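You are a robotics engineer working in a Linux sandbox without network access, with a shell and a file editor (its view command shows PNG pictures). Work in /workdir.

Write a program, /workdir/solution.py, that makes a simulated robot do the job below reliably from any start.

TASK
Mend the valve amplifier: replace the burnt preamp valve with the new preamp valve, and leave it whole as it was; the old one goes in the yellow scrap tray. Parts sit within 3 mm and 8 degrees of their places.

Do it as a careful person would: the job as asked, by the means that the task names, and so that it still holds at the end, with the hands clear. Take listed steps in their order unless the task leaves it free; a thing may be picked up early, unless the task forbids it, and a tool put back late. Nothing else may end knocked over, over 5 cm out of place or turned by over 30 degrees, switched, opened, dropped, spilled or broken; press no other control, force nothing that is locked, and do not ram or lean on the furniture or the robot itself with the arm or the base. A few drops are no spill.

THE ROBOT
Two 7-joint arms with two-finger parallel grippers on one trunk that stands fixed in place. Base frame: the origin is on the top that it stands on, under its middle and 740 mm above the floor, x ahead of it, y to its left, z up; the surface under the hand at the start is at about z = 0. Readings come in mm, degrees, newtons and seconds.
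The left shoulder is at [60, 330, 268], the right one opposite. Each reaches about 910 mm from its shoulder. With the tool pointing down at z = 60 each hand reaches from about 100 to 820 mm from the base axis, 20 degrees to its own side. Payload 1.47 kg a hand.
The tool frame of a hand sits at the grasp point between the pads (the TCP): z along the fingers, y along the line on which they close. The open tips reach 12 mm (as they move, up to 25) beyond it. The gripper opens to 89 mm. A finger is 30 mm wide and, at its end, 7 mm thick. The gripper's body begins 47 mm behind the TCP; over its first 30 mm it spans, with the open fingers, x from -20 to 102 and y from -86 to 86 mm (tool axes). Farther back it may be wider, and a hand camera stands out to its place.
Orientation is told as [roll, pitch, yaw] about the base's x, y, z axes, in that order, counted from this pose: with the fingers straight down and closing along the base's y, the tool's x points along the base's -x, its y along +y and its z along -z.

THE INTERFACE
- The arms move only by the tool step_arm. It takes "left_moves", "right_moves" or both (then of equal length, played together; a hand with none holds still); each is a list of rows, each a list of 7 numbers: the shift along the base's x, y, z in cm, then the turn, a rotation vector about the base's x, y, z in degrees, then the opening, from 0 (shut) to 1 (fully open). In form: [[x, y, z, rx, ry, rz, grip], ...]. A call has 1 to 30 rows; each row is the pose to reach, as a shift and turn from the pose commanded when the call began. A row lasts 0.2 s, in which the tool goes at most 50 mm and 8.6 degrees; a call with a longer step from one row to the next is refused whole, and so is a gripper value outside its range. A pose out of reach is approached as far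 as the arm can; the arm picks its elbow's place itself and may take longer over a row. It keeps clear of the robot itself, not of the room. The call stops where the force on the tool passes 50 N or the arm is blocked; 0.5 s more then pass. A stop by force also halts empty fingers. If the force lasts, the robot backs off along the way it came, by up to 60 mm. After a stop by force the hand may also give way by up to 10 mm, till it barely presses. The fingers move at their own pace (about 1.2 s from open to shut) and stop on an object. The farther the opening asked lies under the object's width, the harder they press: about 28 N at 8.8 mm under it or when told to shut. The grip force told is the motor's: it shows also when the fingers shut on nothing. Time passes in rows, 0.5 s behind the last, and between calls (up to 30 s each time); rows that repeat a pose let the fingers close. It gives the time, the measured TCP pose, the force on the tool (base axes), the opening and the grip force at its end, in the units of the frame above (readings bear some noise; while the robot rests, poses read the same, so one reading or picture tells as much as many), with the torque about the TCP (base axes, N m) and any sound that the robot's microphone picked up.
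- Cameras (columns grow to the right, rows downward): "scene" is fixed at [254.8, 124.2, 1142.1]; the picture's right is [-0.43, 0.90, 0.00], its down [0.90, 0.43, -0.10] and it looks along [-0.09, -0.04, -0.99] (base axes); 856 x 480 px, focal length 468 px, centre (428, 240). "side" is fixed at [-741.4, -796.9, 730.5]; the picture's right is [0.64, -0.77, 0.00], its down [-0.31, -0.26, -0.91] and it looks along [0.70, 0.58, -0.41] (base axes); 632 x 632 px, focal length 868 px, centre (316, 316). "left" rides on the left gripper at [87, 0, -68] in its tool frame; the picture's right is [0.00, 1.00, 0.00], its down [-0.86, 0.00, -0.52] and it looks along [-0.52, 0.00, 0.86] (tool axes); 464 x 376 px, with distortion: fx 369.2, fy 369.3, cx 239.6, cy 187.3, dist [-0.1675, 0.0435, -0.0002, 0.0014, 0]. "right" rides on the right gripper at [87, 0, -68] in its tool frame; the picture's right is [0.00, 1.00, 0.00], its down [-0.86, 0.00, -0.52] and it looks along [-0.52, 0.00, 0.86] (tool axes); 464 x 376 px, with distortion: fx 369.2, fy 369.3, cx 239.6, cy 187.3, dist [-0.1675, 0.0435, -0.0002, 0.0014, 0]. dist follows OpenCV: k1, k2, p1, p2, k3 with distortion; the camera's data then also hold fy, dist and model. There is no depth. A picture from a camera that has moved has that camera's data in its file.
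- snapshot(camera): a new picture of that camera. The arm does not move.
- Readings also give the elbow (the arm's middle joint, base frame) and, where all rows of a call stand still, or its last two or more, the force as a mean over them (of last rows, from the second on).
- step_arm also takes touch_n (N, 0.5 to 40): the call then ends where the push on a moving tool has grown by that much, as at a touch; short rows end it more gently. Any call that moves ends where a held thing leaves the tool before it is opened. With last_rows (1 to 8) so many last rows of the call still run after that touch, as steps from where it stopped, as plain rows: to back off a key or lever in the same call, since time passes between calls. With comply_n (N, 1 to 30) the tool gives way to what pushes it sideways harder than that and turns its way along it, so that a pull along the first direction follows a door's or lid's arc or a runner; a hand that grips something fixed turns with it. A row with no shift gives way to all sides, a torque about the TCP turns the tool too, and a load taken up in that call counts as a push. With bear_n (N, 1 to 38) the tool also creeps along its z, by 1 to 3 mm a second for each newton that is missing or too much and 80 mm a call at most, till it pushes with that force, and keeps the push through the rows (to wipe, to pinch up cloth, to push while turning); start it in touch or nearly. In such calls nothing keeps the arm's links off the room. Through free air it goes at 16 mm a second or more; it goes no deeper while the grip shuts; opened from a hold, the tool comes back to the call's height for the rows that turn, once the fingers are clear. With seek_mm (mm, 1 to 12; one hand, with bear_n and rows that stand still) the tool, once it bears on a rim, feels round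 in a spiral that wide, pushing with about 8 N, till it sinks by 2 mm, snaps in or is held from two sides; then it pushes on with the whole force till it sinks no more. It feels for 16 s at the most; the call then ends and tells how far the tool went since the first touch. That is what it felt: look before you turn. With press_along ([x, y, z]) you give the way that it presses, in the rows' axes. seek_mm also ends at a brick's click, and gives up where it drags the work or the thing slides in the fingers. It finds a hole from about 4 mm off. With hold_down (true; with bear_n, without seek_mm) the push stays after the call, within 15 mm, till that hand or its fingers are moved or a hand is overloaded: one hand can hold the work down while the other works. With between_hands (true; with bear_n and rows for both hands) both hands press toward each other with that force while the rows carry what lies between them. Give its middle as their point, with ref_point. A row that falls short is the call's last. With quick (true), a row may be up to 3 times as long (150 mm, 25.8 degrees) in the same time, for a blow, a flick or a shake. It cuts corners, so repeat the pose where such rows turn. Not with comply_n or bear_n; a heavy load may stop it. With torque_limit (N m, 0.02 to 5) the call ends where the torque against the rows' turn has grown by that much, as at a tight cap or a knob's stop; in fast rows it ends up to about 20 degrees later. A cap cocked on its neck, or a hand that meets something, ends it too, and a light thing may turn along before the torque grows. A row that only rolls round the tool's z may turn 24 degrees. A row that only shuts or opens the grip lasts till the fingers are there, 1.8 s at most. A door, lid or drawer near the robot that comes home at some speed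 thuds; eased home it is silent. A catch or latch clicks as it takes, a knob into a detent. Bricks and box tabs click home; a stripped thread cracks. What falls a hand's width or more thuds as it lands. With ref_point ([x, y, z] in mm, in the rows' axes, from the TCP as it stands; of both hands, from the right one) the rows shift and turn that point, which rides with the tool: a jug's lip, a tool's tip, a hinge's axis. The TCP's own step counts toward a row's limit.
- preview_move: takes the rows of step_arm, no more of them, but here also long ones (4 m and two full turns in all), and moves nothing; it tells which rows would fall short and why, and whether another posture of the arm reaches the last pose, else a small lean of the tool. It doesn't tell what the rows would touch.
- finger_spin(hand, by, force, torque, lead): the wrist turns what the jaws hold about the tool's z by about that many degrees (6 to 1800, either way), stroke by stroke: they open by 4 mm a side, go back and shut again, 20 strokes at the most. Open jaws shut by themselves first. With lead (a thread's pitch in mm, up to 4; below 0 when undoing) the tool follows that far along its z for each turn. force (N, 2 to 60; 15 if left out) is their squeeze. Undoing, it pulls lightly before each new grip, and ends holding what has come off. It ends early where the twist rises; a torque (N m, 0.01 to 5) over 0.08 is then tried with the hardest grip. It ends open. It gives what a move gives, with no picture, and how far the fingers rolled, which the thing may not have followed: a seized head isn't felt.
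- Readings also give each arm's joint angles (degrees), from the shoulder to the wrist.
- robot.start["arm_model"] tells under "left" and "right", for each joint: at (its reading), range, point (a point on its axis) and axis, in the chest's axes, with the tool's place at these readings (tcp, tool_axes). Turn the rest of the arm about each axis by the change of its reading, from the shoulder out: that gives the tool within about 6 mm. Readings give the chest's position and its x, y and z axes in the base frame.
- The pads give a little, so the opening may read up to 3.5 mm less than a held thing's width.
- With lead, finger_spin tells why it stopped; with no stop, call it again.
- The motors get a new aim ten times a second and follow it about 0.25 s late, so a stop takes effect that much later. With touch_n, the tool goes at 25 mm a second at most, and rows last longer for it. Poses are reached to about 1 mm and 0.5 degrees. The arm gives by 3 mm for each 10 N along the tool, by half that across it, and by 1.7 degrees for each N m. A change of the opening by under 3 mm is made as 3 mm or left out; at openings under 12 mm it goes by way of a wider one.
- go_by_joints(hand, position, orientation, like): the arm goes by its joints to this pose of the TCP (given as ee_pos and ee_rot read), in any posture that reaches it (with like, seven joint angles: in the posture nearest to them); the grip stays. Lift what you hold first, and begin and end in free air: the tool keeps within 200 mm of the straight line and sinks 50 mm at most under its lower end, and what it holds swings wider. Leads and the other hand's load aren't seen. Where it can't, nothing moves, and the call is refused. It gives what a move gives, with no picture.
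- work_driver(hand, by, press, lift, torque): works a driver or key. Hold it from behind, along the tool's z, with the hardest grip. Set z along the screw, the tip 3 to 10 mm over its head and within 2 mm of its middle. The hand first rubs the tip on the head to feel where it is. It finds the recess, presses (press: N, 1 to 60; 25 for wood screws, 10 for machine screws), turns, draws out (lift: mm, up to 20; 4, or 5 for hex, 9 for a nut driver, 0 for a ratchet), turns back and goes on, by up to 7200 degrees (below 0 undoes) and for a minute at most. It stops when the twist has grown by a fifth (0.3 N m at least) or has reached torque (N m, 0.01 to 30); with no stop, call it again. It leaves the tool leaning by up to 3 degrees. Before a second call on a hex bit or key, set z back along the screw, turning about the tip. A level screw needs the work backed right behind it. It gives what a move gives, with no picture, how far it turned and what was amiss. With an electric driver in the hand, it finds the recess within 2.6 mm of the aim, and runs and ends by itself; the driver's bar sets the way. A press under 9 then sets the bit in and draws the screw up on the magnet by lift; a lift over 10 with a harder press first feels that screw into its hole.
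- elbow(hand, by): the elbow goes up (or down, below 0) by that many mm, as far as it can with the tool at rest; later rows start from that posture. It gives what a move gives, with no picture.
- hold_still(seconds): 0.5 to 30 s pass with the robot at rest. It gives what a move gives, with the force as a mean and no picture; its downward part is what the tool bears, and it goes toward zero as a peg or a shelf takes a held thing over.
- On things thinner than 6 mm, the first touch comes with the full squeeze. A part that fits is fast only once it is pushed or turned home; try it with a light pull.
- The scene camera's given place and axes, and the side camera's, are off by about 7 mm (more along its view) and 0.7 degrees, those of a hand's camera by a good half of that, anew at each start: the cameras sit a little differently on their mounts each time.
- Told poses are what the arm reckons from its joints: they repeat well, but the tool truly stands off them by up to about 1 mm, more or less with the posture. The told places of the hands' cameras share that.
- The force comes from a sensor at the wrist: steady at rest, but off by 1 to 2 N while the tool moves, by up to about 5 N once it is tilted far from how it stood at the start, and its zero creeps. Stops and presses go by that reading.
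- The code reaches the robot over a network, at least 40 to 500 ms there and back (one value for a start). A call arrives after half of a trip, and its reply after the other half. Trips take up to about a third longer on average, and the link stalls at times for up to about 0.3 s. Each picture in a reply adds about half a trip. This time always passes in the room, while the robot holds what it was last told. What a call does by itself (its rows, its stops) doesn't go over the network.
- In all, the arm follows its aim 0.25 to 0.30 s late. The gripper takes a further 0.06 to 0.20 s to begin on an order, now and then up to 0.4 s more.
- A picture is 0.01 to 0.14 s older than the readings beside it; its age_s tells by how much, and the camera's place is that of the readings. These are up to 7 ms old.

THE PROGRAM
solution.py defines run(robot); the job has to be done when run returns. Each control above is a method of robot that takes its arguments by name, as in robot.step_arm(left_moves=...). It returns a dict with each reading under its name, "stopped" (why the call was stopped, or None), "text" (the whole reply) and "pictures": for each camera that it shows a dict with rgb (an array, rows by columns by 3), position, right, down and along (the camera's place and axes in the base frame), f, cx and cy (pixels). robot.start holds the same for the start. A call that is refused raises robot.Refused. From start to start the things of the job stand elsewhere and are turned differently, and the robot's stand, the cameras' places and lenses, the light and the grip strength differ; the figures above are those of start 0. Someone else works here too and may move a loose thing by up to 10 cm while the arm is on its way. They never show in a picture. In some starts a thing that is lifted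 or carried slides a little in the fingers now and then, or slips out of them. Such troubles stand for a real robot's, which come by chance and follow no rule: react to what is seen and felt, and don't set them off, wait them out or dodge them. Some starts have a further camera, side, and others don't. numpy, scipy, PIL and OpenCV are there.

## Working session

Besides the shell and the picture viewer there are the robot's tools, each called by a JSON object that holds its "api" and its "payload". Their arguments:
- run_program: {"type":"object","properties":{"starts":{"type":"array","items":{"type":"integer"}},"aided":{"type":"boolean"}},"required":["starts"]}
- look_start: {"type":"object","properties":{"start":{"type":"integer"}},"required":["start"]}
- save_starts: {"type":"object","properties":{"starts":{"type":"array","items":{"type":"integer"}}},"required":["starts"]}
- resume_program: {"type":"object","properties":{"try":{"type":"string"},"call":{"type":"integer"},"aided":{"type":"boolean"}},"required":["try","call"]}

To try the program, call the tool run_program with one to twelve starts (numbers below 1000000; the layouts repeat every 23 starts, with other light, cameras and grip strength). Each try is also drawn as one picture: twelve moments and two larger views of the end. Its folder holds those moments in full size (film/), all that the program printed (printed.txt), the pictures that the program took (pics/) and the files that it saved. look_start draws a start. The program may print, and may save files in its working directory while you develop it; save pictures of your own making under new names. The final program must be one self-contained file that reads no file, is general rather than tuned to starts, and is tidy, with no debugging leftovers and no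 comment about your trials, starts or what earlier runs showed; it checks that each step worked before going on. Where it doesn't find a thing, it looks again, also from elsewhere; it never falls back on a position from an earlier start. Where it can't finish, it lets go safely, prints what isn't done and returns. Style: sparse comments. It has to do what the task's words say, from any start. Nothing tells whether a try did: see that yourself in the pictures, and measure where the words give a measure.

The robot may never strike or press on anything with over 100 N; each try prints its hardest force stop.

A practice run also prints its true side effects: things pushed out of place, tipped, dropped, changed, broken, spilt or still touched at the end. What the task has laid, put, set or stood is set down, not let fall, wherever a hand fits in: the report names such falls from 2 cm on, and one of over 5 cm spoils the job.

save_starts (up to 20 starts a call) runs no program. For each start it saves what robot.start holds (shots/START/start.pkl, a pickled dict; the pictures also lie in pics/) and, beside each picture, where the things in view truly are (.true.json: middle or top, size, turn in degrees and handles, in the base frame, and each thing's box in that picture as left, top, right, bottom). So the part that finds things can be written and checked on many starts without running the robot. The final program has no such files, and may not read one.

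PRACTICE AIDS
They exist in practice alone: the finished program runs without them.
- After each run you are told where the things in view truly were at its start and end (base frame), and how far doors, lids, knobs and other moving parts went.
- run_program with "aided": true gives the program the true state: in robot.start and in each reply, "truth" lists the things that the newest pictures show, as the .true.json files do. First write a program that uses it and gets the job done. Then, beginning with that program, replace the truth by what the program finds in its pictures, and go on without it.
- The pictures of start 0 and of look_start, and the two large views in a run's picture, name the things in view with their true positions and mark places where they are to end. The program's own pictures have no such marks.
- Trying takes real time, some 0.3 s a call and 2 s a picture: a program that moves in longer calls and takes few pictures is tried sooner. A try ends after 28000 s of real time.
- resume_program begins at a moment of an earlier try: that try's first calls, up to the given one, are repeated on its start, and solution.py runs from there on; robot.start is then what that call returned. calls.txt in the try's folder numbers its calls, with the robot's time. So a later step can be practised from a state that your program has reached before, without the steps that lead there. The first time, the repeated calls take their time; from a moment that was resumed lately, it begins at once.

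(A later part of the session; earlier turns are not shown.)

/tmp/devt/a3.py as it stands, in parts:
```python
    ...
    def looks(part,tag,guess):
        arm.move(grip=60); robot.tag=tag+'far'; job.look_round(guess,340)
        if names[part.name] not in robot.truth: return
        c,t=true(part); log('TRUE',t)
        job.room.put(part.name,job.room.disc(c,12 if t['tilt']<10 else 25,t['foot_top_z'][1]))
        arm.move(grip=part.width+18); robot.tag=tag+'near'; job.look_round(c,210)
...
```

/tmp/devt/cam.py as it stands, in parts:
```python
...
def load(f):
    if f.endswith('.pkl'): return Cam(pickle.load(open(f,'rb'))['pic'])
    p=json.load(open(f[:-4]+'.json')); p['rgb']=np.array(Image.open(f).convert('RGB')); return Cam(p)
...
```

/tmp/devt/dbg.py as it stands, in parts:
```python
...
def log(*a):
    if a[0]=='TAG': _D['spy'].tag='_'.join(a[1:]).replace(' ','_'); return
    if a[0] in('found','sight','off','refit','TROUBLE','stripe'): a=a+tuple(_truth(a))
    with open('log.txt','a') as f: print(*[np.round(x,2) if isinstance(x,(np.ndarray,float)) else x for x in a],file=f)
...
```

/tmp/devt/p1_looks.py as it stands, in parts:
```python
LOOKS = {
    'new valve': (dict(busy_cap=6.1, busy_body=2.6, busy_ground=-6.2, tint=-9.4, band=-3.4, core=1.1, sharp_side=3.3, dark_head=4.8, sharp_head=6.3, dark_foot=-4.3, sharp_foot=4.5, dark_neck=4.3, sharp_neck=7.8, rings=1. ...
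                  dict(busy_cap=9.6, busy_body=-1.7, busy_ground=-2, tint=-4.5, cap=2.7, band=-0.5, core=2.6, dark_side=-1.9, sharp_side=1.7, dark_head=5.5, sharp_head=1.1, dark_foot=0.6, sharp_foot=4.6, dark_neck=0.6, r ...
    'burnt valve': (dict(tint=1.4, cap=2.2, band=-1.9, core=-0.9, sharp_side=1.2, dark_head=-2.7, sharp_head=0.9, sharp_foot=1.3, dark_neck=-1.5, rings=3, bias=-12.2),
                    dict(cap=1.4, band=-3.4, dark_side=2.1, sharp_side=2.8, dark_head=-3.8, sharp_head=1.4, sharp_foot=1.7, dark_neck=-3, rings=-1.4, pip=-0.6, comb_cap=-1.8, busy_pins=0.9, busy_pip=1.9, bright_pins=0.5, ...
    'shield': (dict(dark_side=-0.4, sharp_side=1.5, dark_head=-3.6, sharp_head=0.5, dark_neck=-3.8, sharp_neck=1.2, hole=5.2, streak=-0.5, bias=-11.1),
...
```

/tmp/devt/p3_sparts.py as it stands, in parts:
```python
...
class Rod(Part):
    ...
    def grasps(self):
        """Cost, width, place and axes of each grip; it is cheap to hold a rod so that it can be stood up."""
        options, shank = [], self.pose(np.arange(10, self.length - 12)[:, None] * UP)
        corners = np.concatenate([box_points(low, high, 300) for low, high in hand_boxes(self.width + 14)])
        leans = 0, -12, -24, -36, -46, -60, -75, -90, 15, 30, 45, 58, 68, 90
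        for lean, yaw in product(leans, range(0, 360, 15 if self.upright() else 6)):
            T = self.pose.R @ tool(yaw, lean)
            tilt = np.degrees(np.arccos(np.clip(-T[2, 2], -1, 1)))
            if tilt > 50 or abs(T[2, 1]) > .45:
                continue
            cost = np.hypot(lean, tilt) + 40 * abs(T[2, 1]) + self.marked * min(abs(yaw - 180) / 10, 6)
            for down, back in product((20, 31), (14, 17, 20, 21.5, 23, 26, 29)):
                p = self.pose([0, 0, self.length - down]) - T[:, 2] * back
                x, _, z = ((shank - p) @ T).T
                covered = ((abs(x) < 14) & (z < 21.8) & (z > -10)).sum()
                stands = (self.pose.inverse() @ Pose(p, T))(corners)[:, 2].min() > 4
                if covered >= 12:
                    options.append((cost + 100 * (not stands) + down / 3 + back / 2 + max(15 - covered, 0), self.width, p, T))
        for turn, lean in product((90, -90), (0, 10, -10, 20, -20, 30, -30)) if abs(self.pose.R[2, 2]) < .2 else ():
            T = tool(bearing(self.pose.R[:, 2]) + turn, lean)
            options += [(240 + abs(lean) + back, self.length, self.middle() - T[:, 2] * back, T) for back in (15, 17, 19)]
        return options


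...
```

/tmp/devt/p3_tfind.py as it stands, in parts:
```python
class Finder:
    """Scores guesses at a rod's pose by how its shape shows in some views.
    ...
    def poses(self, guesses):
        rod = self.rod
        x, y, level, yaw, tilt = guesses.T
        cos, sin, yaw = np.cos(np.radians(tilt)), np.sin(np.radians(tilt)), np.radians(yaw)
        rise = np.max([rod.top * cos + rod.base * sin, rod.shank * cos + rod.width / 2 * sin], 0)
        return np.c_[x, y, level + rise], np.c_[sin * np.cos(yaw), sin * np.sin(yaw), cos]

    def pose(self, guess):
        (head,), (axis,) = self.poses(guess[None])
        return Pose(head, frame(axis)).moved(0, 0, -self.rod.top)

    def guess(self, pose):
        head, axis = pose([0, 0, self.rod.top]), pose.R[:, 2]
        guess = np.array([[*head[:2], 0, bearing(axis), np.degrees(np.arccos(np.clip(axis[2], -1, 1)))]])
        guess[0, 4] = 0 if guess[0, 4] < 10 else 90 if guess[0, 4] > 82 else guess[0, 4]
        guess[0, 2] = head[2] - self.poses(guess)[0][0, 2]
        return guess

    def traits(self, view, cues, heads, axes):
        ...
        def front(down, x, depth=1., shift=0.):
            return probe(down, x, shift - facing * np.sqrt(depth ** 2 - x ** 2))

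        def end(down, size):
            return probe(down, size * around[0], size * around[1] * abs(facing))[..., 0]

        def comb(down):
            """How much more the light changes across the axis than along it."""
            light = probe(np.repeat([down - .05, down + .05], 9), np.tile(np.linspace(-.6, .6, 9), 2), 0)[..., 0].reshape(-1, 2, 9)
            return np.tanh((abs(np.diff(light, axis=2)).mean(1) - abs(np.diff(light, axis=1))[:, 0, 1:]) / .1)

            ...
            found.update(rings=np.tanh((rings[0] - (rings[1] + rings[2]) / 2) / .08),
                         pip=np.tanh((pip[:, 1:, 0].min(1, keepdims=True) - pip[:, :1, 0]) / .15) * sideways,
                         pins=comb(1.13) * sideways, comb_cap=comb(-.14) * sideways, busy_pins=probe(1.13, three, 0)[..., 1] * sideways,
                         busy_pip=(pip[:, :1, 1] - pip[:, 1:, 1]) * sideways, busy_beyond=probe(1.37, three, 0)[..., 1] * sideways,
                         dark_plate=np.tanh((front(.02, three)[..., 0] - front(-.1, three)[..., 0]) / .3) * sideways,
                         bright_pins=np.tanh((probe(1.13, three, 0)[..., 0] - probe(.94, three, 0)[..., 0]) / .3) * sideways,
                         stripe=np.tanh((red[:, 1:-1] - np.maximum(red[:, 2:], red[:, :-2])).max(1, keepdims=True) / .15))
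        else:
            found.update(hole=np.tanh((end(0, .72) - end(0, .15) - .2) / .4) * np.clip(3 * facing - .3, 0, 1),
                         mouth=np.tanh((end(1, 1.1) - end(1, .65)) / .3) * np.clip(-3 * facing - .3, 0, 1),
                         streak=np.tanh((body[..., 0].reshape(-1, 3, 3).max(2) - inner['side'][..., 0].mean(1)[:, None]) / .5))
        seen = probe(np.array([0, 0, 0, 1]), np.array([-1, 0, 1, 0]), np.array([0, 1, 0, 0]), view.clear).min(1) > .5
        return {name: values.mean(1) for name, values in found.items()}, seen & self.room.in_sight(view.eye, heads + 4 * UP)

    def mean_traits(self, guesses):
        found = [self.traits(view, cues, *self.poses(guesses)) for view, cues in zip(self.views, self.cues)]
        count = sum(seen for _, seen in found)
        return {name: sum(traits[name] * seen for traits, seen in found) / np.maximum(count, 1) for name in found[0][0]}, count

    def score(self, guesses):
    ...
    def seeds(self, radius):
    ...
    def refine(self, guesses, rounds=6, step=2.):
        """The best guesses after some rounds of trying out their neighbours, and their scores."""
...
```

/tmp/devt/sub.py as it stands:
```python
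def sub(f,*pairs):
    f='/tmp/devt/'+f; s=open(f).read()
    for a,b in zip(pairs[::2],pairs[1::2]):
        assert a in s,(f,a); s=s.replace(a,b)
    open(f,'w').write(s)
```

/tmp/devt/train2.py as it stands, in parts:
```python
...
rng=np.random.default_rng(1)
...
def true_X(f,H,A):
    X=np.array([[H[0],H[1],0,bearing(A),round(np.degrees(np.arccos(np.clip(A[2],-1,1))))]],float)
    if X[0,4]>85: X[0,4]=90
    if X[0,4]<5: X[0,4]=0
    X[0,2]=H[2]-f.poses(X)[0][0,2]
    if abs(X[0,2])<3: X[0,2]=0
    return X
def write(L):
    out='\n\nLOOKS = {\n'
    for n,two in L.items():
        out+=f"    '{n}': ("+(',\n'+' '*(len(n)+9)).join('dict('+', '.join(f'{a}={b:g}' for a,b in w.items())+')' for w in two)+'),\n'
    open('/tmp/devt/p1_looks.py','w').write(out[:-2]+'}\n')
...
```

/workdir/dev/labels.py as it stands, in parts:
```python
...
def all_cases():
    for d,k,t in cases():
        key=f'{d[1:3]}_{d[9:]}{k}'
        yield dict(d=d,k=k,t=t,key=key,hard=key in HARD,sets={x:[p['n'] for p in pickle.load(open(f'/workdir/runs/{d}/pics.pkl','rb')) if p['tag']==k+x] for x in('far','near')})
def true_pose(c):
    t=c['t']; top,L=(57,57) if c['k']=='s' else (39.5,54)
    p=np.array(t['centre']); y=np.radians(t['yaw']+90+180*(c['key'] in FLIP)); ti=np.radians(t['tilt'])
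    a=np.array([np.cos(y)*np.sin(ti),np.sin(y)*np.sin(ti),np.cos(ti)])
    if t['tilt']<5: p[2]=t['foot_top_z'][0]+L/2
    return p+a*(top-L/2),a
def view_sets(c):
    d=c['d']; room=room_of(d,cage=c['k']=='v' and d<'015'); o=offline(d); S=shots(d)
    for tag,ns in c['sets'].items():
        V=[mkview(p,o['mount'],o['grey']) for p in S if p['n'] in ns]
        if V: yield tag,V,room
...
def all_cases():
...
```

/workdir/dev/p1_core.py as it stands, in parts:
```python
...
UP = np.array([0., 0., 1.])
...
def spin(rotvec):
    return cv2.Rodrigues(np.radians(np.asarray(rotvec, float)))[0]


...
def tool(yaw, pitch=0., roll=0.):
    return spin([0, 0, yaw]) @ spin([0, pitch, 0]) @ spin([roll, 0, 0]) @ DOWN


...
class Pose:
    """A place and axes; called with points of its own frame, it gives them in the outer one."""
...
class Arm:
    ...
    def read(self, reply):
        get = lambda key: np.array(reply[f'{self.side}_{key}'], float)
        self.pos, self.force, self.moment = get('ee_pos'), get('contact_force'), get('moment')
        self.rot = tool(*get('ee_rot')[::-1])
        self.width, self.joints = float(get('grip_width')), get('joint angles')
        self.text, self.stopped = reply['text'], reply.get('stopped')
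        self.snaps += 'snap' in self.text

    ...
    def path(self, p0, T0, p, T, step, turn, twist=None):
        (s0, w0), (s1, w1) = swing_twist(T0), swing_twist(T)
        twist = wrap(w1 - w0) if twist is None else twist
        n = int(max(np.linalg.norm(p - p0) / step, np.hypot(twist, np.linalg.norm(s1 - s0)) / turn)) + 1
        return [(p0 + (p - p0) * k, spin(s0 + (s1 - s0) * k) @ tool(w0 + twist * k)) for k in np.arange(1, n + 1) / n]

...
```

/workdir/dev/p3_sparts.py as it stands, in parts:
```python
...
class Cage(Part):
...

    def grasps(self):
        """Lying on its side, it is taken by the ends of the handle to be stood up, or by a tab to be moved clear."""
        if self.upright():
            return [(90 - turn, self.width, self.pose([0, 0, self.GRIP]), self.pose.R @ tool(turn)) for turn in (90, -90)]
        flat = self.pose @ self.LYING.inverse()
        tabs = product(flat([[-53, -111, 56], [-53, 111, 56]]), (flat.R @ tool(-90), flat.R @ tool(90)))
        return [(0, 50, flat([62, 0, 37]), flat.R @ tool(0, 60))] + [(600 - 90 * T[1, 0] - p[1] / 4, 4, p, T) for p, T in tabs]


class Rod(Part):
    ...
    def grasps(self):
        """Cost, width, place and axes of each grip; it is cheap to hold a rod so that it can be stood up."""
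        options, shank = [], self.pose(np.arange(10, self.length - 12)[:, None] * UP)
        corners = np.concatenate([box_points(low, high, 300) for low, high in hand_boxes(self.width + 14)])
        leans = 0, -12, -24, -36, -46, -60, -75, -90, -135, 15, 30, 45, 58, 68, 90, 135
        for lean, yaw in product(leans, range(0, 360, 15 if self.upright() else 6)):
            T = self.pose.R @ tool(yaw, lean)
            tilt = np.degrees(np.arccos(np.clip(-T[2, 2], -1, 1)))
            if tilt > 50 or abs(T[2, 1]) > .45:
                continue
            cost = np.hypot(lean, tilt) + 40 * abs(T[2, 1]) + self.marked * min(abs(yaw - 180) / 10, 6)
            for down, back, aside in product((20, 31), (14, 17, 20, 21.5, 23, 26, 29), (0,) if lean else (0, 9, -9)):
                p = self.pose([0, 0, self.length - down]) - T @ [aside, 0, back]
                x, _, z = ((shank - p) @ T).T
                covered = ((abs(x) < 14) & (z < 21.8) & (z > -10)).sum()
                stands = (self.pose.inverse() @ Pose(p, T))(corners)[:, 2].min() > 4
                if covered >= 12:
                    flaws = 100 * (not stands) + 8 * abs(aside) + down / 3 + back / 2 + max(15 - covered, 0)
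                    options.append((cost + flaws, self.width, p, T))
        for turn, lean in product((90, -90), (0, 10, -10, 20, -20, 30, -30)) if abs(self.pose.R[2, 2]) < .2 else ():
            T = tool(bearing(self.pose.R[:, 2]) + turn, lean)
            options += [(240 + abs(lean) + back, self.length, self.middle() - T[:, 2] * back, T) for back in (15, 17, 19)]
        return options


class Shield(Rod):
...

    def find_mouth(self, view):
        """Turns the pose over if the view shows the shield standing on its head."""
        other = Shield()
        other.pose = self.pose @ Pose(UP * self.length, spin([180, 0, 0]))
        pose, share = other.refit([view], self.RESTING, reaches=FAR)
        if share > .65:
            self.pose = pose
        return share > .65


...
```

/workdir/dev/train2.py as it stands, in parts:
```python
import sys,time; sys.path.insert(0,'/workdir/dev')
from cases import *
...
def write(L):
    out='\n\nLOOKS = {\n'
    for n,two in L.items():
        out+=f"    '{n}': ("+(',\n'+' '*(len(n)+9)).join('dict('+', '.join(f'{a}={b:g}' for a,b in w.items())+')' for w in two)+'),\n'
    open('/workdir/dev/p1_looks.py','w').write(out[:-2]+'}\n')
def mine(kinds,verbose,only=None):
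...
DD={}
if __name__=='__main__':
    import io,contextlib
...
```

View /tmp/m1.png

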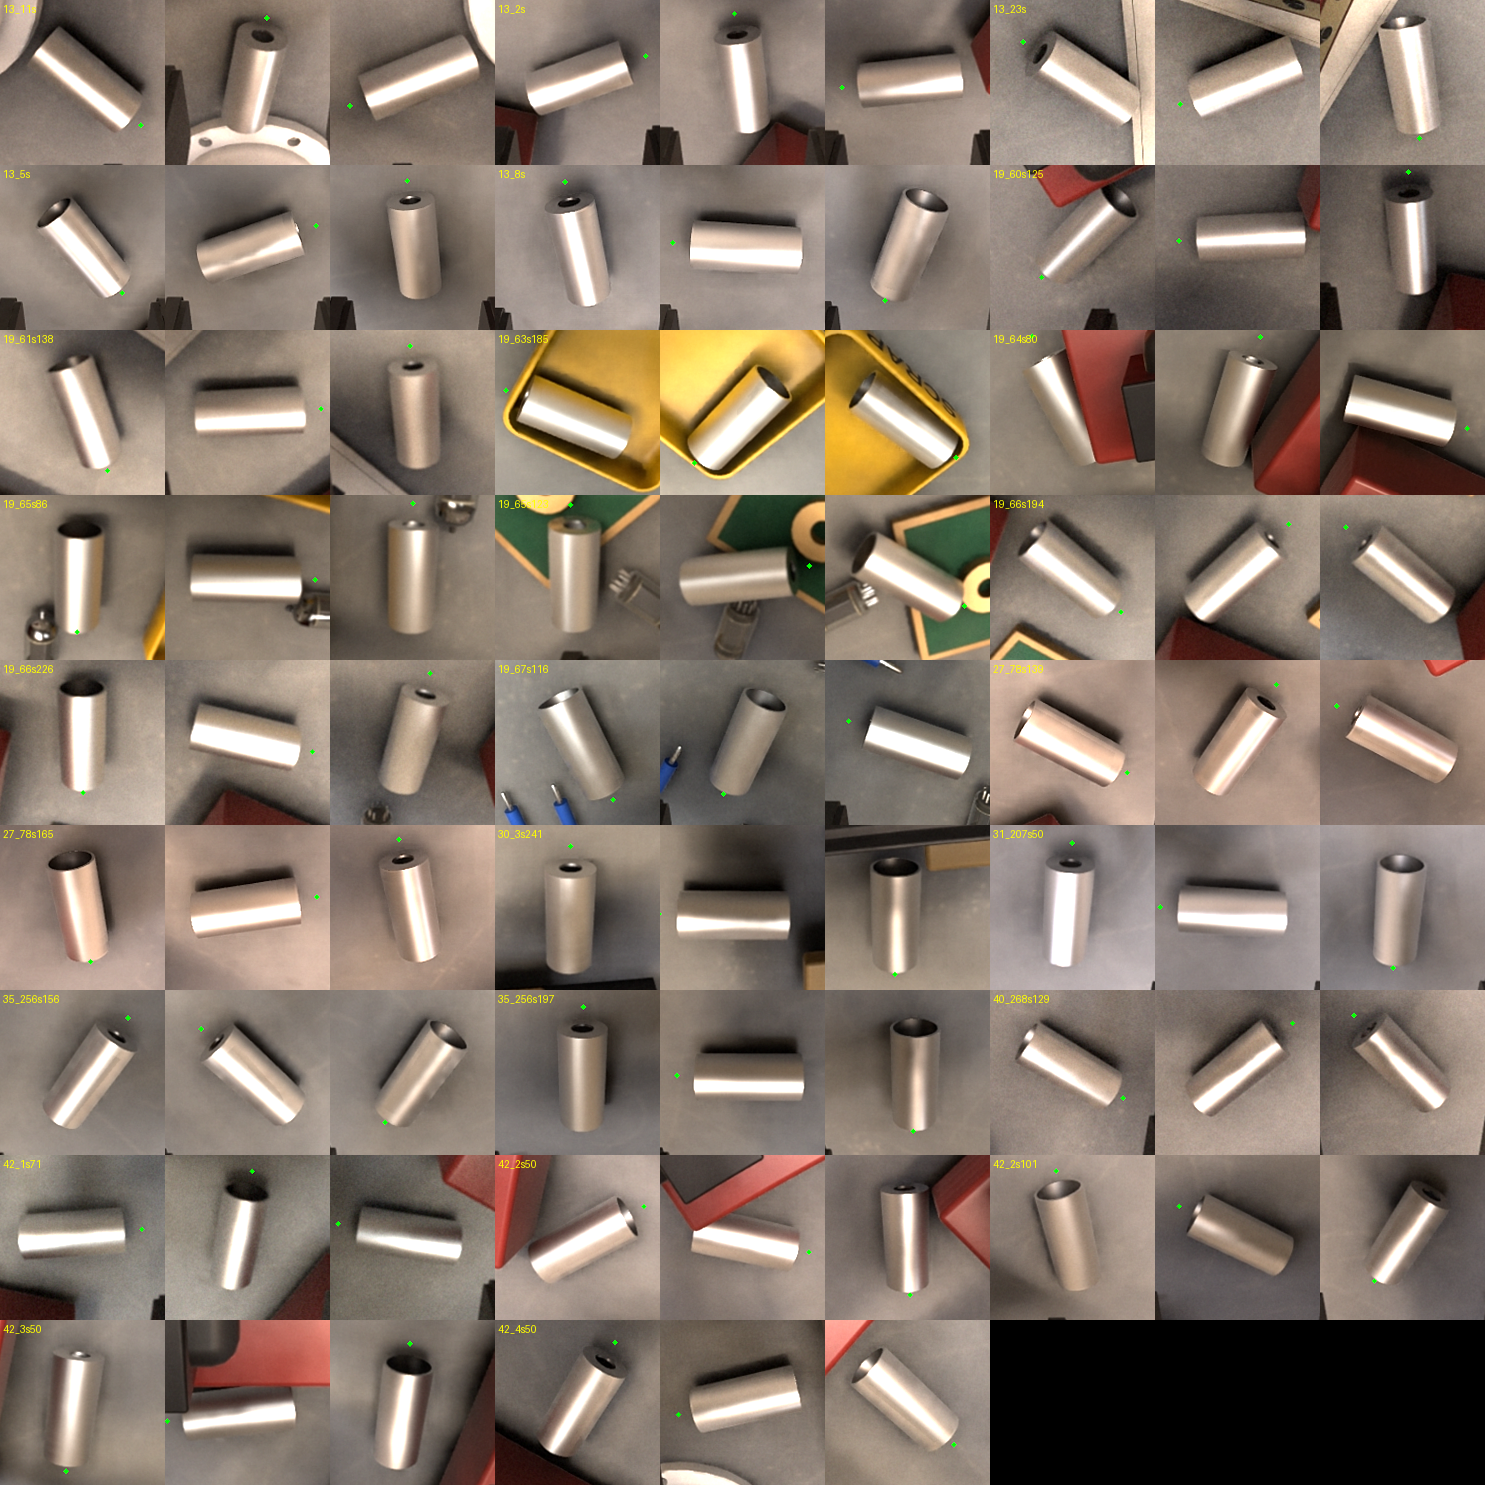

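```bash
cd /workdir/dev; python3 - <<'E'
from sub import sub
sub('labels.py',"FLIP={","FLIP={'42_1s71','42_2s50','42_2s101','42_3s50',")
sub('p3_tfind.py',
"""            found.update(hole=np.tanh((end(0, .72) - end(0, .15) - .2) / .4) * np.clip(3 * facing - .3, 0, 1),
                         mouth=np.tanh((end(1, 1.1) - end(1, .65)) / .3) * np.clip(-3 * facing - .3, 0, 1),
""",
"""            face, mouth = np.clip(3 * facing - .3, 0, 1), np.clip(-3 * facing - .3, 0, 1)
            inside, beyond = (front(np.repeat([gap, 1 - gap], 3), np.tile(three, 2))[..., 0] for gap in (.06, -.06))
            found.update(hole=np.tanh((end(0, .72) - end(0, .15) - .2) / .4) * face,
                         spot=np.tanh(abs(end(0, .72) - end(0, .15)) / .4) * face,
                         dark_face=np.tanh(ground - end(0, .7)) * face,
                         face_lip=np.tanh(abs(end(0, .93) - end(0, .65)) / .3) * face,
                         mouth=np.tanh(ground - end(1, .65)) * mouth,
                         lip=np.tanh((end(1, .93) - end(1, .65)) / .3) * mouth,
                         mouth_spot=np.tanh((end(1, .72) - end(1, .15) - .2) / .4) * mouth,
                         face_seen=face, mouth_seen=mouth,
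                         ends=np.tanh((inside - beyond) / .3) * sideways, comb=np.c_[comb(.2), comb(.8)] * sideways,
""")
sub('p3_sparts.py',
"""        leans = 0, -12, -24, -36, -46, -60, -75, -90, -135, 15, 30, 45, 58, 68, 90, 135
""","""        leans = 0, -12, -24, -36, -46, -60, -75, -90, 15, 30, 45, 58, 68, 90
""",
"""    def find_mouth(self, view):
""",
'''    def grasps(self):
        """On its head, it is gripped aslant to be laid down."""
        if self.pose.R[2, 2] > -.9:
            return super().grasps()
        return [(0, self.width, self.pose([0, 0, 20]) - 21.5 * T[:, 2], T) for T in (tool(yaw, -46) for yaw in range(0, 360, 15))]

    def find_mouth(self, view):
''')
E
cat > train_s.py <<'E'
import sys,time; sys.path.insert(0,'/workdir/dev')
from train2 import *
from multiprocessing import Pool
F_='/tmp/data_s2.pkl'
def sets():
    for case in all_cases():
        if case['k']!='s' or case['t']['tilt']>170: continue
        if case['key'] in('27_78s165',): case['sets']={k:v for k,v in list(case['sets'].items())[:6]}
        yield case
def work(case):
    out={}; rng=np.random.default_rng(int(time.time()*1e3)%10**6)
    d,key=case['d'],case['key']; rod=Shield(); H,A=true_pose(case)
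    for tag,V,room in view_sets(case):
        far='far' in tag
        if len(V)<2: continue
        M_=[np.eye(3)-np.outer(v.axes[:,2],v.axes[:,2]) for v in V]; aim=np.linalg.solve(sum(M_)+1e-6*np.eye(3),sum(m@v.eye for m,v in zip(M_,V)))
        away=d>'015' and np.linalg.norm((aim-H)[:2])>(150 if far else 50)
        f=Finder(rod,V,room,aim if away else H+rng.normal(0,25 if far else 4,3)*[1,1,0])
        S=f.seeds(190 if far else 45)
        S=S[np.argsort(-f.score(S))]; X,s=f.refine(S)
        Xa=np.r_[f.refine(S[S[:,4]>0],1,1.5)[0],f.refine(S[S[:,4]>0],3)[0],X[X[:,4]>0]]
        mid=lambda H,A:H-A*28.5
        def errs(X):
            Hs,As=f.poses(X); return np.linalg.norm(mid(Hs,As)-mid(H,A),axis=1),np.degrees(np.arccos(np.clip(As@A,-1,1)))
        def feats(X):
            F,c=f.mean_traits(X); return np.array(list(F.values())).T,c,list(F)
        M,cnt,names=feats(Xa); sa=f.score(Xa); err,ang=errs(Xa)
        pen=sa-sum(w*(M[:,names.index(n)] if n in names else 1) for n,w in rod.looks[1].items())
        bad=((err>13)|(np.minimum(ang,180-ang)>30))&(cnt>0)
        D=dict(names=names,neg=np.c_[M,np.minimum(pen,0)*(pen<-.6)][bad][np.argsort(-sa[bad])][:30],pos=None,far=far,off=np.zeros((0,len(names))),flip=None)
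        Xt=true_X(f,H,A); msg=''
        if Xt[0,4]==90 and not away:
            fl=Xt.copy(); fl[0,:2]=(H-A*57)[:2]; fl[0,3]+=180
            near=lambda X:X+rng.normal(size=(60,5)).clip(-1.7,1.7)*[.8,.8,0,0,0]
            def best(X):
                C=near(X); sc=f.score(C); return C[sc.argmax()][None],sc.max()
            (Xb,st),(Fb,sf)=best(Xt),best(fl)
            P,c,_=feats(Xb)
            if c[0]>0:
                D['pos']=P[0]; D['flip']=feats(Fb)[0][0]
                C=Xt+rng.normal(size=(400,5))*[4,4,0,9,0]; e,a=errs(C); C=C[(e>3.5)|(a>7)]; C=C[np.argsort(-f.score(C))[:8]]; D['off']=feats(C)[0]
            G,sg=f.refine(np.r_[X[:1],f.guess(f.pose(X[0])@Pose(UP*57,spin([0,180,0])))].repeat(6,0),4,1.)
            e,a=errs(G[:1]); msg=f"{key} {tag} n{c[0]} true {st:.1f} flip {sf:.1f} best {sg[0]:.1f} rival {sa[bad].max() if bad.any() else -9:.1f} err {e[0]:.1f} ang {a[0]:.0f}"
            D['stat']=(far,st,sf,e[0],a[0],sa[bad].max() if bad.any() else -9)
        elif bad.any() and sa[bad].max()>-3: msg=f"{key} {tag} AWAY/UP rival {sa[bad].max():.1f} {Xa[bad][sa[bad].argmax()].round()}"
        D['msg']=msg; out[key,tag]=D
    return out
def mine(verbose):
    DATA=pickle.load(open(F_,'rb')) if os.path.exists(F_) else {}
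    with Pool(2) as pool:
        for out in pool.imap(work,list(sets())):
            for k,D in out.items():
                if k in DATA and DATA[k]['names']==D['names']:
                    D['neg']=np.r_[DATA[k]['neg'],D['neg']][-120:]; D['off']=np.r_[DATA[k]['off'],D['off']][-24:]
                DATA[k]=D
                if verbose and D['msg']: print(D['msg'],flush=True)
    pickle.dump(DATA,open(F_,'wb'))
    for far in (0,1):
        s=np.array([D['stat'] for D in DATA.values() if 'stat' in D and D['far']==far],float)
        print('far' if far else 'near',len(s),'true mean %.1f min %.1f'%(s[:,1].mean(),s[:,1].min()),'wrong way',(s[:,4]>90).sum(),'err>4',((s[:,3]>4)|(np.minimum(s[:,4],180-s[:,4])>8)).sum(),'median err %.1f'%np.median(s[:,3]),'rival>true',(s[:,5]>s[:,1]).sum(),flush=True)
def solve(drop=()):
    D=list(pickle.load(open(F_,'rb')).values()); names=D[0]['names']; use=np.array([n not in drop for n in names])
    Q=[v for v in D if v['pos'] is not None]
    P=np.array([v['pos'] for v in Q]); N_=[v['neg'] for v in D if len(v['neg'])]
    Nf=np.concatenate(N_); idx=np.repeat(np.arange(len(N_)),[len(n) for n in N_])
    Fl=np.array([v['pos']-v['flip'] for v in Q]); Wf=np.array([.25 if v['far'] else 1.5 for v in Q])
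    Of=np.concatenate([v['pos']-v['off'] for v in Q]); Wo=np.concatenate([np.full(len(v['off']),(.3 if v['far'] else 1)/len(v['off'])) for v in Q])
    sig=lambda z:1/(1+np.exp(-z))
    def loss(x):
        w=x[:-1]*use; zp=P@w+x[-1]; z=Nf[:,:-1]@w+x[-1]+Nf[:,-1]
        e=np.exp(np.minimum(2*z,60)); S=np.bincount(idx,e)+1e-30; zz=np.log(S)/2
        l=np.logaddexp(0,1.5-zp).sum()+np.logaddexp(0,zz+1).sum()*.7+(Wf*np.logaddexp(0,1-Fl@w)).sum()+(Wo*np.logaddexp(0,1-Of@w)).sum()+.02*(w**2).sum()+.2*np.sqrt(w**2+.003).sum()
        gp=-sig(1.5-zp); gn=.7*sig(zz+1)[idx]*e/S[idx]
        return l,np.r_[(P.T@gp+Nf[:,:-1].T@gn-Fl.T@(Wf*sig(1-Fl@w))-Of.T@(Wo*sig(1-Of@w))+.04*w+.2*w/np.sqrt(w**2+.003))*use,gp.sum()+gn.sum()]
    r=minimize(loss,np.zeros(len(names)+1),jac=True); w=r.x
    small=abs(w[:-1])<.3; w[-1]+=P.mean(0)[small]@w[:-1][small]
    W={**{n:float(round(x,1)) for n,x,sm in zip(names,w,small) if not sm},'bias':float(round(w[-1],1))}
    print('loss %.1f'%r.fun,W,flush=True); return W
def store(W):
    L=lib('p1_looks')['LOOKS']; L['shield']=(L['shield'][0],W); write(L); LOOKS['shield']=L['shield']
if __name__=='__main__':
    n=int(sys.argv[1])
    for i in range(n):
        mine(i==n-1 and '-v' in sys.argv)
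        if '-n' not in sys.argv: store(solve(sys.argv[2].split(',') if len(sys.argv)>2 else ()))
E
python3 - <<'E'
import re
s=open('/workdir/dev/p1_looks.py').read(); open('/workdir/dev/old/f/p1_looks_orig.py','w').write(s)
E
time OMP_NUM_THREADS=1 OPENCV_NUM_THREADS=1 python3 train_s.py 3 x
```

```text
near 33 true mean -1.3 min -5.4 wrong way 9 err>4 6 median err 1.5 rival>true 4
far 37 true mean -1.5 min -7.3 wrong way 5 err>4 6 median err 1.5 rival>true 4
loss 50.8 {'tint': -0.9, 'cap': -3.3, 'band': 0.8, 'core': 2.6, 'dark_side': -3.1, 'dark_head': 1.0, 'sharp_head': -4.7, 'sharp_foot': 2.5, 'sharp_neck': 7.6, 'hole': 7.6, 'face_lip': -9.6, 'mouth': 6.3, 'lip': 5.8, 'mouth_spot': -1.8, 'face_seen': -2.3, 'ends': 5.5, 'comb': 9.9, 'streak': 0.9, 'bias': -13.7}
near 33 true mean 6.1 min 1.5 wrong way 0 err>4 1 median err 1.4 rival>true 0
far 37 true mean 5.6 min -1.4 wrong way 2 err>4 2 median err 1.2 rival>true 0
loss 49.1 {'tint': -1.6, 'cap': -0.7, 'band': 0.7, 'core': 1.7, 'dark_side': -3.2, 'dark_head': 0.4, 'sharp_head': -2.4, 'sharp_foot': 2.1, 'sharp_neck': 8.2, 'hole': 7.8, 'face_lip': -7.5, 'mouth': 7.3, 'lip': 6.6, 'mouth_spot': -4.0, 'face_seen': -1.3, 'mouth_seen': -3.1, 'ends': 5.9, 'comb': 9.2, 'streak': 2.7, 'bias': -17.7}
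Still running in the background as job /tmp/bash_jobs.1000/22d8f84f24be (pid 14343).
```

```bash
cat /tmp/bash_jobs.1000/22d8f84f24be/stdout; cat /tmp/bash_jobs.1000/22d8f84f24be/rc; ls /workdir/dev; wc -l /workdir/dev/p*.py
```

```text
near 33 true mean -1.3 min -5.4 wrong way 9 err>4 6 median err 1.5 rival>true 4
far 37 true mean -1.5 min -7.3 wrong way 5 err>4 6 median err 1.5 rival>true 4
loss 50.8 {'tint': -0.9, 'cap': -3.3, 'band': 0.8, 'core': 2.6, 'dark_side': -3.1, 'dark_head': 1.0, 'sharp_head': -4.7, 'sharp_foot': 2.5, 'sharp_neck': 7.6, 'hole': 7.6, 'face_lip': -9.6, 'mouth': 6.3, 'lip': 5.8, 'mouth_spot': -1.8, 'face_seen': -2.3, 'ends': 5.5, 'comb': 9.9, 'streak': 0.9, 'bias': -13.7}
near 33 true mean 6.1 min 1.5 wrong way 0 err>4 1 median err 1.4 rival>true 0
far 37 true mean 5.6 min -1.4 wrong way 2 err>4 2 median err 1.2 rival>true 0
loss 49.1 {'tint': -1.6, 'cap': -0.7, 'band': 0.7, 'core': 1.7, 'dark_side': -3.2, 'dark_head': 0.4, 'sharp_head': -2.4, 'sharp_foot': 2.1, 'sharp_neck': 8.2, 'hole': 7.8, 'face_lip': -7.5, 'mouth': 7.3, 'lip': 6.6, 'mouth_spot': -4.0, 'face_seen': -1.3, 'mouth_seen': -3.1, 'ends': 5.9, 'comb': 9.2, 'streak': 2.7, 'bias': -17.7}
a1.py
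a2.py
a3.py
a4.py
a5.py
arm.py
base.py
cagesets.py
cam.py
cases.py
dbg.py
ds.py
e1.py
e2.py
e3.py
e4.py
e5.py
fin.py
hook_drop.py
hook_flip.py
hook_topple.py
kin.py
labels.py
lg.sh
ls.sh
mk.sh
mont.py
old
p1_core.py
p1_looks.py
p2_view.py
p3_room.py
p3_sparts.py
p3_tfind.py
p4_job.py
p5_steps.py
q.py
res.sh
rodlab.py
signs.py
signs2.py
sub.py
summ.py
t_cage.py
t_clut.py
t_fit.py
t_flip.py
t_gauge.py
t_l5.py
t_map.py
t_mount.py
t_mouth.py
t_mouth2.py
t_opt.py
t_pitch.py
t_reach.py
t_side.py
t_stripe.py
t_up.py
t_yaw.py
train1.py
train2.py
train_s.py
  207 /workdir/dev/p1_core.py
    9 /workdir/dev/p1_looks.py
  166 /workdir/dev/p2_view.py
   85 /workdir/dev/p3_room.py
  183 /workdir/dev/p3_sparts.py
  158 /workdir/dev/p3_tfind.py
  281 /workdir/dev/p4_job.py
  374 /workdir/dev/p5_steps.py
 1463 totalcat: /tmp/bash_jobs.1000/22d8f84f24be/rc: No such file or directory
```

```bash
cd /workdir/dev; cat p3_tfind.py; cat p1_looks.py | cut -c1-400
```

```text
class Finder:
    """Scores guesses at a rod's pose by how its shape shows in some views.

    A guess is a row: x and y of the top of the shank, the level that the rod rests on, its bearing and its tilt."""

    def __init__(self, rod, views, room, near):
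        self.rod, self.views, self.room, self.near = rod, views, room.without(rod), near
        self.props = self.room.widened(4)
        self.cues, self.bustle = [], []
        for view in views:
            scale = view.K[0, 0] / np.linalg.norm(view.eye - near)
            light = cv2.GaussianBlur(view.light, (0, 0), np.sqrt(max((.7 * scale) ** 2 - .5, .1)))
            slope = np.hypot(*np.gradient(light)) * scale
            self.cues.append(np.float32(np.dstack([light, slope / (slope + .045), view.hue])))
            plain = np.maximum(1 - np.linalg.norm(view.hue, axis=-1) / .4, 0)
            self.bustle.append(cv2.GaussianBlur(np.float32(self.cues[-1][..., 1] * plain), (0, 0), 7 * scale))

    def poses(self, guesses):
        rod = self.rod
        x, y, level, yaw, tilt = guesses.T
        cos, sin, yaw = np.cos(np.radians(tilt)), np.sin(np.radians(tilt)), np.radians(yaw)
        rise = np.max([rod.top * cos + rod.base * sin, rod.shank * cos + rod.width / 2 * sin], 0)
        return np.c_[x, y, level + rise], np.c_[sin * np.cos(yaw), sin * np.sin(yaw), cos]

    def pose(self, guess):
        (head,), (axis,) = self.poses(guess[None])
        return Pose(head, frame(axis)).moved(0, 0, -self.rod.top)

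    def guess(self, pose):
        head, axis = pose([0, 0, self.rod.top]), pose.R[:, 2]
        guess = np.array([[*head[:2], 0, bearing(axis), np.degrees(np.arccos(np.clip(axis[2], -1, 1)))]])
        guess[0, 4] = 0 if guess[0, 4] < 10 else 90 if guess[0, 4] > 82 else guess[0, 4]
        guess[0, 2] = head[2] - self.poses(guess)[0][0, 2]
        return guess

    def traits(self, view, cues, heads, axes):
        radius, shank, dome = self.rod.width / 2, self.rod.shank, self.rod.domed
        rays = unit(view.eye - heads)
        facing = (axes * rays).sum(1, keepdims=True)
        across = unit(np.cross(axes, rays) + 1e-6)
        head, foot, right, ahead = (view.pixel(heads + offset) @ [[1], [1j]] for offset in
                                    (0, -shank * axes, radius * across, radius * np.cross(rays, across)))
        shrink = 1 / (1 + facing * shank / np.linalg.norm(view.eye - heads, axis=1, keepdims=True)) - 1

        def probe(down, x, y, image=cues):
            """The cues at a share of the way down the shank, and x, y radii to its side and toward its head."""
            z = head + (foot - head) * down + (1 + shrink * down) * ((right - head) * x + (ahead - head) * y)
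            return sample(image, np.stack([z.real, z.imag], -1))

        def rims(gap):
            x, y = np.cos(np.linspace(.45, 2.7, 5)), np.sin(np.linspace(.45, 2.7, 5))
            return dict(side=probe(np.repeat([.1, .37, .63, .9], 2), np.tile([1, -1], 4) * (1 + gap), 0),
                        head=probe(0, x * (1 + gap), y * (np.maximum(abs(facing), dome) + gap)),
                        foot=probe(1, x * (1 + gap), -y * (abs(facing) + gap)), neck=probe(0, x * .85, -y * (facing + gap)))

        def front(down, x, depth=1., shift=0.):
            return probe(down, x, shift - facing * np.sqrt(depth ** 2 - x ** 2))

        def end(down, size):
            return probe(down, size * around[0], size * around[1] * abs(facing))[..., 0]

        def comb(down):
            """How much more the light changes across the axis than along it."""
            light = probe(np.repeat([down - .05, down + .05], 9), np.tile(np.linspace(-.6, .6, 9), 2), 0)[..., 0].reshape(-1, 2, 9)
            return np.tanh((abs(np.diff(light, axis=2)).mean(1) - abs(np.diff(light, axis=1))[:, 0, 1:]) / .1)

        inner, outer, three = rims(-.26), rims(.28), np.array([-.45, 0, .45])
        around = np.cos(np.arange(6) * np.pi / 3), np.sin(np.arange(6) * np.pi / 3)
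        cap = probe(0, .38 * around[0], .38 * around[1] + .25 * dome * (1 - abs(facing)))
        body = front(np.repeat([.25, .5, .7], 3), np.tile(three, 3))
        outside = np.concatenate([outer['side'], outer['head'], outer['foot']], 1)
        ground = np.median(outside[..., 0], 1)[:, None]
        found = dict(busy_cap=np.c_[cap[..., 1], inner['head'][..., 1]], busy_body=body[..., 1], busy_ground=outside[..., 1],
                     tint=np.minimum(np.linalg.norm(np.concatenate([cap, body], 1)[..., 2:], axis=-1) / .4, 1),
                     cap=np.tanh((cap[..., 0] - ground) / .4), band=np.tanh((body[:, :3, 0] - ground) / .4),
                     core=np.tanh((body[:, 3:, 0] - ground) / .4))
        for name in inner:
            change = outer[name] - inner[name]
            found['dark_' + name] = np.tanh(change[..., 0] / .25)
            found['sharp_' + name] = np.tanh(abs(change[..., 0]) / .25 + abs(change[..., 2:]).sum(-1) / .25)
        sideways = np.clip(2.5 - 3 * abs(facing), 0, 1)
        if dome:
            rings = [front(np.repeat([.11, .84], 3), np.tile(three, 2), .86, shift)[..., 0] for shift in (0, -.2, .2)]
            pip = probe(-.37, np.array([0, -.55, .55]), 0)
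            red = probe(np.repeat([.6, .8], 11), np.tile(np.linspace(-1.25, 1.25, 11), 2), 0)[..., 2].reshape(-1, 2, 11).mean(1)
            found.update(rings=np.tanh((rings[0] - (rings[1] + rings[2]) / 2) / .08),
                         pip=np.tanh((pip[:, 1:, 0].min(1, keepdims=True) - pip[:, :1, 0]) / .15) * sideways,
                         pins=comb(1.13) * sideways, comb_cap=comb(-.14) * sideways, busy_pins=probe(1.13, three, 0)[..., 1] * sideways,
                         busy_pip=(pip[:, :1, 1] - pip[:, 1:, 1]) * sideways, busy_beyond=probe(1.37, three, 0)[..., 1] * sideways,
                         dark_plate=np.tanh((front(.02, three)[..., 0] - front(-.1, three)[..., 0]) / .3) * sideways,
                         bright_pins=np.tanh((probe(1.13, three, 0)[..., 0] - probe(.94, three, 0)[..., 0]) / .3) * sideways,
                         stripe=np.tanh((red[:, 1:-1] - np.maximum(red[:, 2:], red[:, :-2])).max(1, keepdims=True) / .15))
        else:
            face, mouth = np.clip(3 * facing - .3, 0, 1), np.clip(-3 * facing - .3, 0, 1)
            inside, beyond = (front(np.repeat([gap, 1 - gap], 3), np.tile(three, 2))[..., 0] for gap in (.06, -.06))
            found.update(hole=np.tanh((end(0, .72) - end(0, .15) - .2) / .4) * face,
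                         spot=np.tanh(abs(end(0, .72) - end(0, .15)) / .4) * face,
                         dark_face=np.tanh(ground - end(0, .7)) * face,
                         face_lip=np.tanh(abs(end(0, .93) - end(0, .65)) / .3) * face,
                         mouth=np.tanh(ground - end(1, .65)) * mouth,
                         lip=np.tanh((end(1, .93) - end(1, .65)) / .3) * mouth,
                         mouth_spot=np.tanh((end(1, .72) - end(1, .15) - .2) / .4) * mouth,
                         face_seen=face, mouth_seen=mouth,
                         ends=np.tanh((inside - beyond) / .3) * sideways, comb=np.c_[comb(.2), comb(.8)] * sideways,
                         streak=np.tanh((body[..., 0].reshape(-1, 3, 3).max(2) - inner['side'][..., 0].mean(1)[:, None]) / .5))
        seen = probe(np.array([0, 0, 0, 1]), np.array([-1, 0, 1, 0]), np.array([0, 1, 0, 0]), view.clear).min(1) > .5
        return {name: values.mean(1) for name, values in found.items()}, seen & self.room.in_sight(view.eye, heads + 4 * UP)

    def mean_traits(self, guesses):
        found = [self.traits(view, cues, *self.poses(guesses)) for view, cues in zip(self.views, self.cues)]
        count = sum(seen for _, seen in found)
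        return {name: sum(traits[name] * seen for traits, seen in found) / np.maximum(count, 1) for name in found[0][0]}, count

    def score(self, guesses):
        traits, count = self.mean_traits(guesses)
        heads, axes = self.poses(guesses)
        level, tilt = guesses[:, 2], guesses[:, 4]
        score = np.where(tilt == 0, *(sum(weight * traits.get(name, 1) for name, weight in looks.items()) for looks in self.rod.looks))
        sunk = self.room.depth(heads[:, None] - axes[:, None] * self.rod.shank * [[0], [.5], [1]]) + 2
        unpropped = (tilt < 32) | (self.props.at(heads) < level + 8)
        seen = count / len(self.views)
        return (np.minimum(score, score * np.sqrt(seen)) - 3 * (1 - seen) - 9 * (seen == 0)
                - np.clip(sunk / 6, 0, 5) - (tilt % 90 > 0) * (.3 + 4 * unpropped) - (level > 30))

    def seeds(self, radius):
        xy = self.room.xy[self.room.xy[..., 0] > Room.EDGE]
        top, seeds = self.room.at(xy), []
        places = np.r_[np.c_[xy, 0 * top][top < 30], np.c_[xy, top][np.isin(top, Room.SHELVES)]]
        away = np.linalg.norm(places[:, :2] - self.near[:2], axis=1)
        places = places[away < radius + away.min()]
        for tilt, turns in ((0, 1), (45, 10), (72, 14), (90, 20)):
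            guesses = np.c_[places, np.full((len(places), 2), [0, tilt])]
            heads = self.poses(guesses)[0]
            seen = [sample(view.clear, view.pixel(heads)) * self.room.in_sight(view.eye, heads + 4 * UP) for view in self.views]
            busy = sum(sample(image, view.pixel(heads)) * share for view, image, share in zip(self.views, self.bustle, seen))
            best = np.argsort(-busy / np.maximum(sum(seen), 1))[:900]
            seeds += [guesses[best] + [0, 0, 0, yaw, 0] for yaw in np.arange(turns) * 360 / turns]
        return np.concatenate(seeds)

    def refine(self, guesses, rounds=6, step=2.):
        """The best guesses after some rounds of trying out their neighbours, and their scores."""
        random = np.random.default_rng(0)
        for i in range(rounds):
            guesses = guesses[:max(120 >> i, 6)]
            nudges = random.normal(size=(len(guesses), 40, 5)) * [1, 1, 0, 4, 4] * step * .7 ** i
            nudges[:, 0] = 0
            nudges[..., 4] *= guesses[:, 4:] % 90 > 0
            tried = guesses[:, None] + nudges
            scores = self.score(tried.reshape(-1, 5)).reshape(len(guesses), -1)
            order = np.argsort(-scores.max(1))
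            guesses, scores = tried[order, scores.argmax(1)[order]], scores.max(1)[order]
        return guesses, scores

    def search(self, radius):
        seeds = self.seeds(radius)
        return self.refine(seeds[np.argsort(-self.score(seeds))])


LOOKS = {
    'new valve': (dict(busy_cap=4.8, busy_body=1.3, busy_ground=-4, tint=-6.9, band=-1.5, core=0.5, sharp_side=3.5, dark_head=4.6, sharp_head=5.3, dark_foot=-3.2, sharp_foot=5.7, dark_neck=2.5, sharp_neck=3.7, rings=1, busy_pins=-0.3, bias=-21.3),
                  dict(busy_cap=5.6, busy_body=-0.4, busy_ground=-1.3, tint=-4.7, cap=1.3, core=1.2, sharp_side=0.6, dark_head=4, sharp_head=3.5, dark_foot=0.7, sharp_foot=3.8, dark_neck=-0.3, sharp_neck=0.9, rings=6.2, pins=1.9, busy_pins=1.1, busy_pip=3.7, busy_beyond=-1.3, bright_pins=1.8, stripe=4.1, bias=-19.2)),
    'burnt valve': (dict(tint=1.4, cap=2.2, band=-1.9, core=-0.9, sharp_side=1.2, dark_head=-2.7, sharp_head=0.9, sharp_foot=1.3, dark_neck=-1.5, rings=3, bias=-12.2),
                    dict(cap=1.4, band=-3.4, dark_side=2.1, sharp_side=2.8, dark_head=-3.8, sharp_head=1.4, sharp_foot=1.7, dark_neck=-3, rings=-1.4, pip=-0.6, comb_cap=-1.8, busy_pins=0.9, busy_pip=1.9, bright_pins=0.5, stripe=1.9, bias=-18.2)),
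    'shield': (dict(dark_side=-0.4, sharp_side=1.5, dark_head=-3.6, sharp_head=0.5, dark_neck=-3.8, sharp_neck=1.2, hole=5.2, streak=-0.5, bias=-11.1),
               dict(tint=-1.6, cap=-0.7, band=0.7, core=1.7, dark_side=-3.2, dark_head=0.4, sharp_head=-2.4, sharp_foot=2.1, sharp_neck=8.2, hole=7.8, face_lip=-7.5, mouth=7.3, lip=6.6, mouth_spot=-4, face_seen=-1.3, mouth_seen=-3.1, ends=5.9, comb=9.2, streak=2.7, bias=-17.7))}
```

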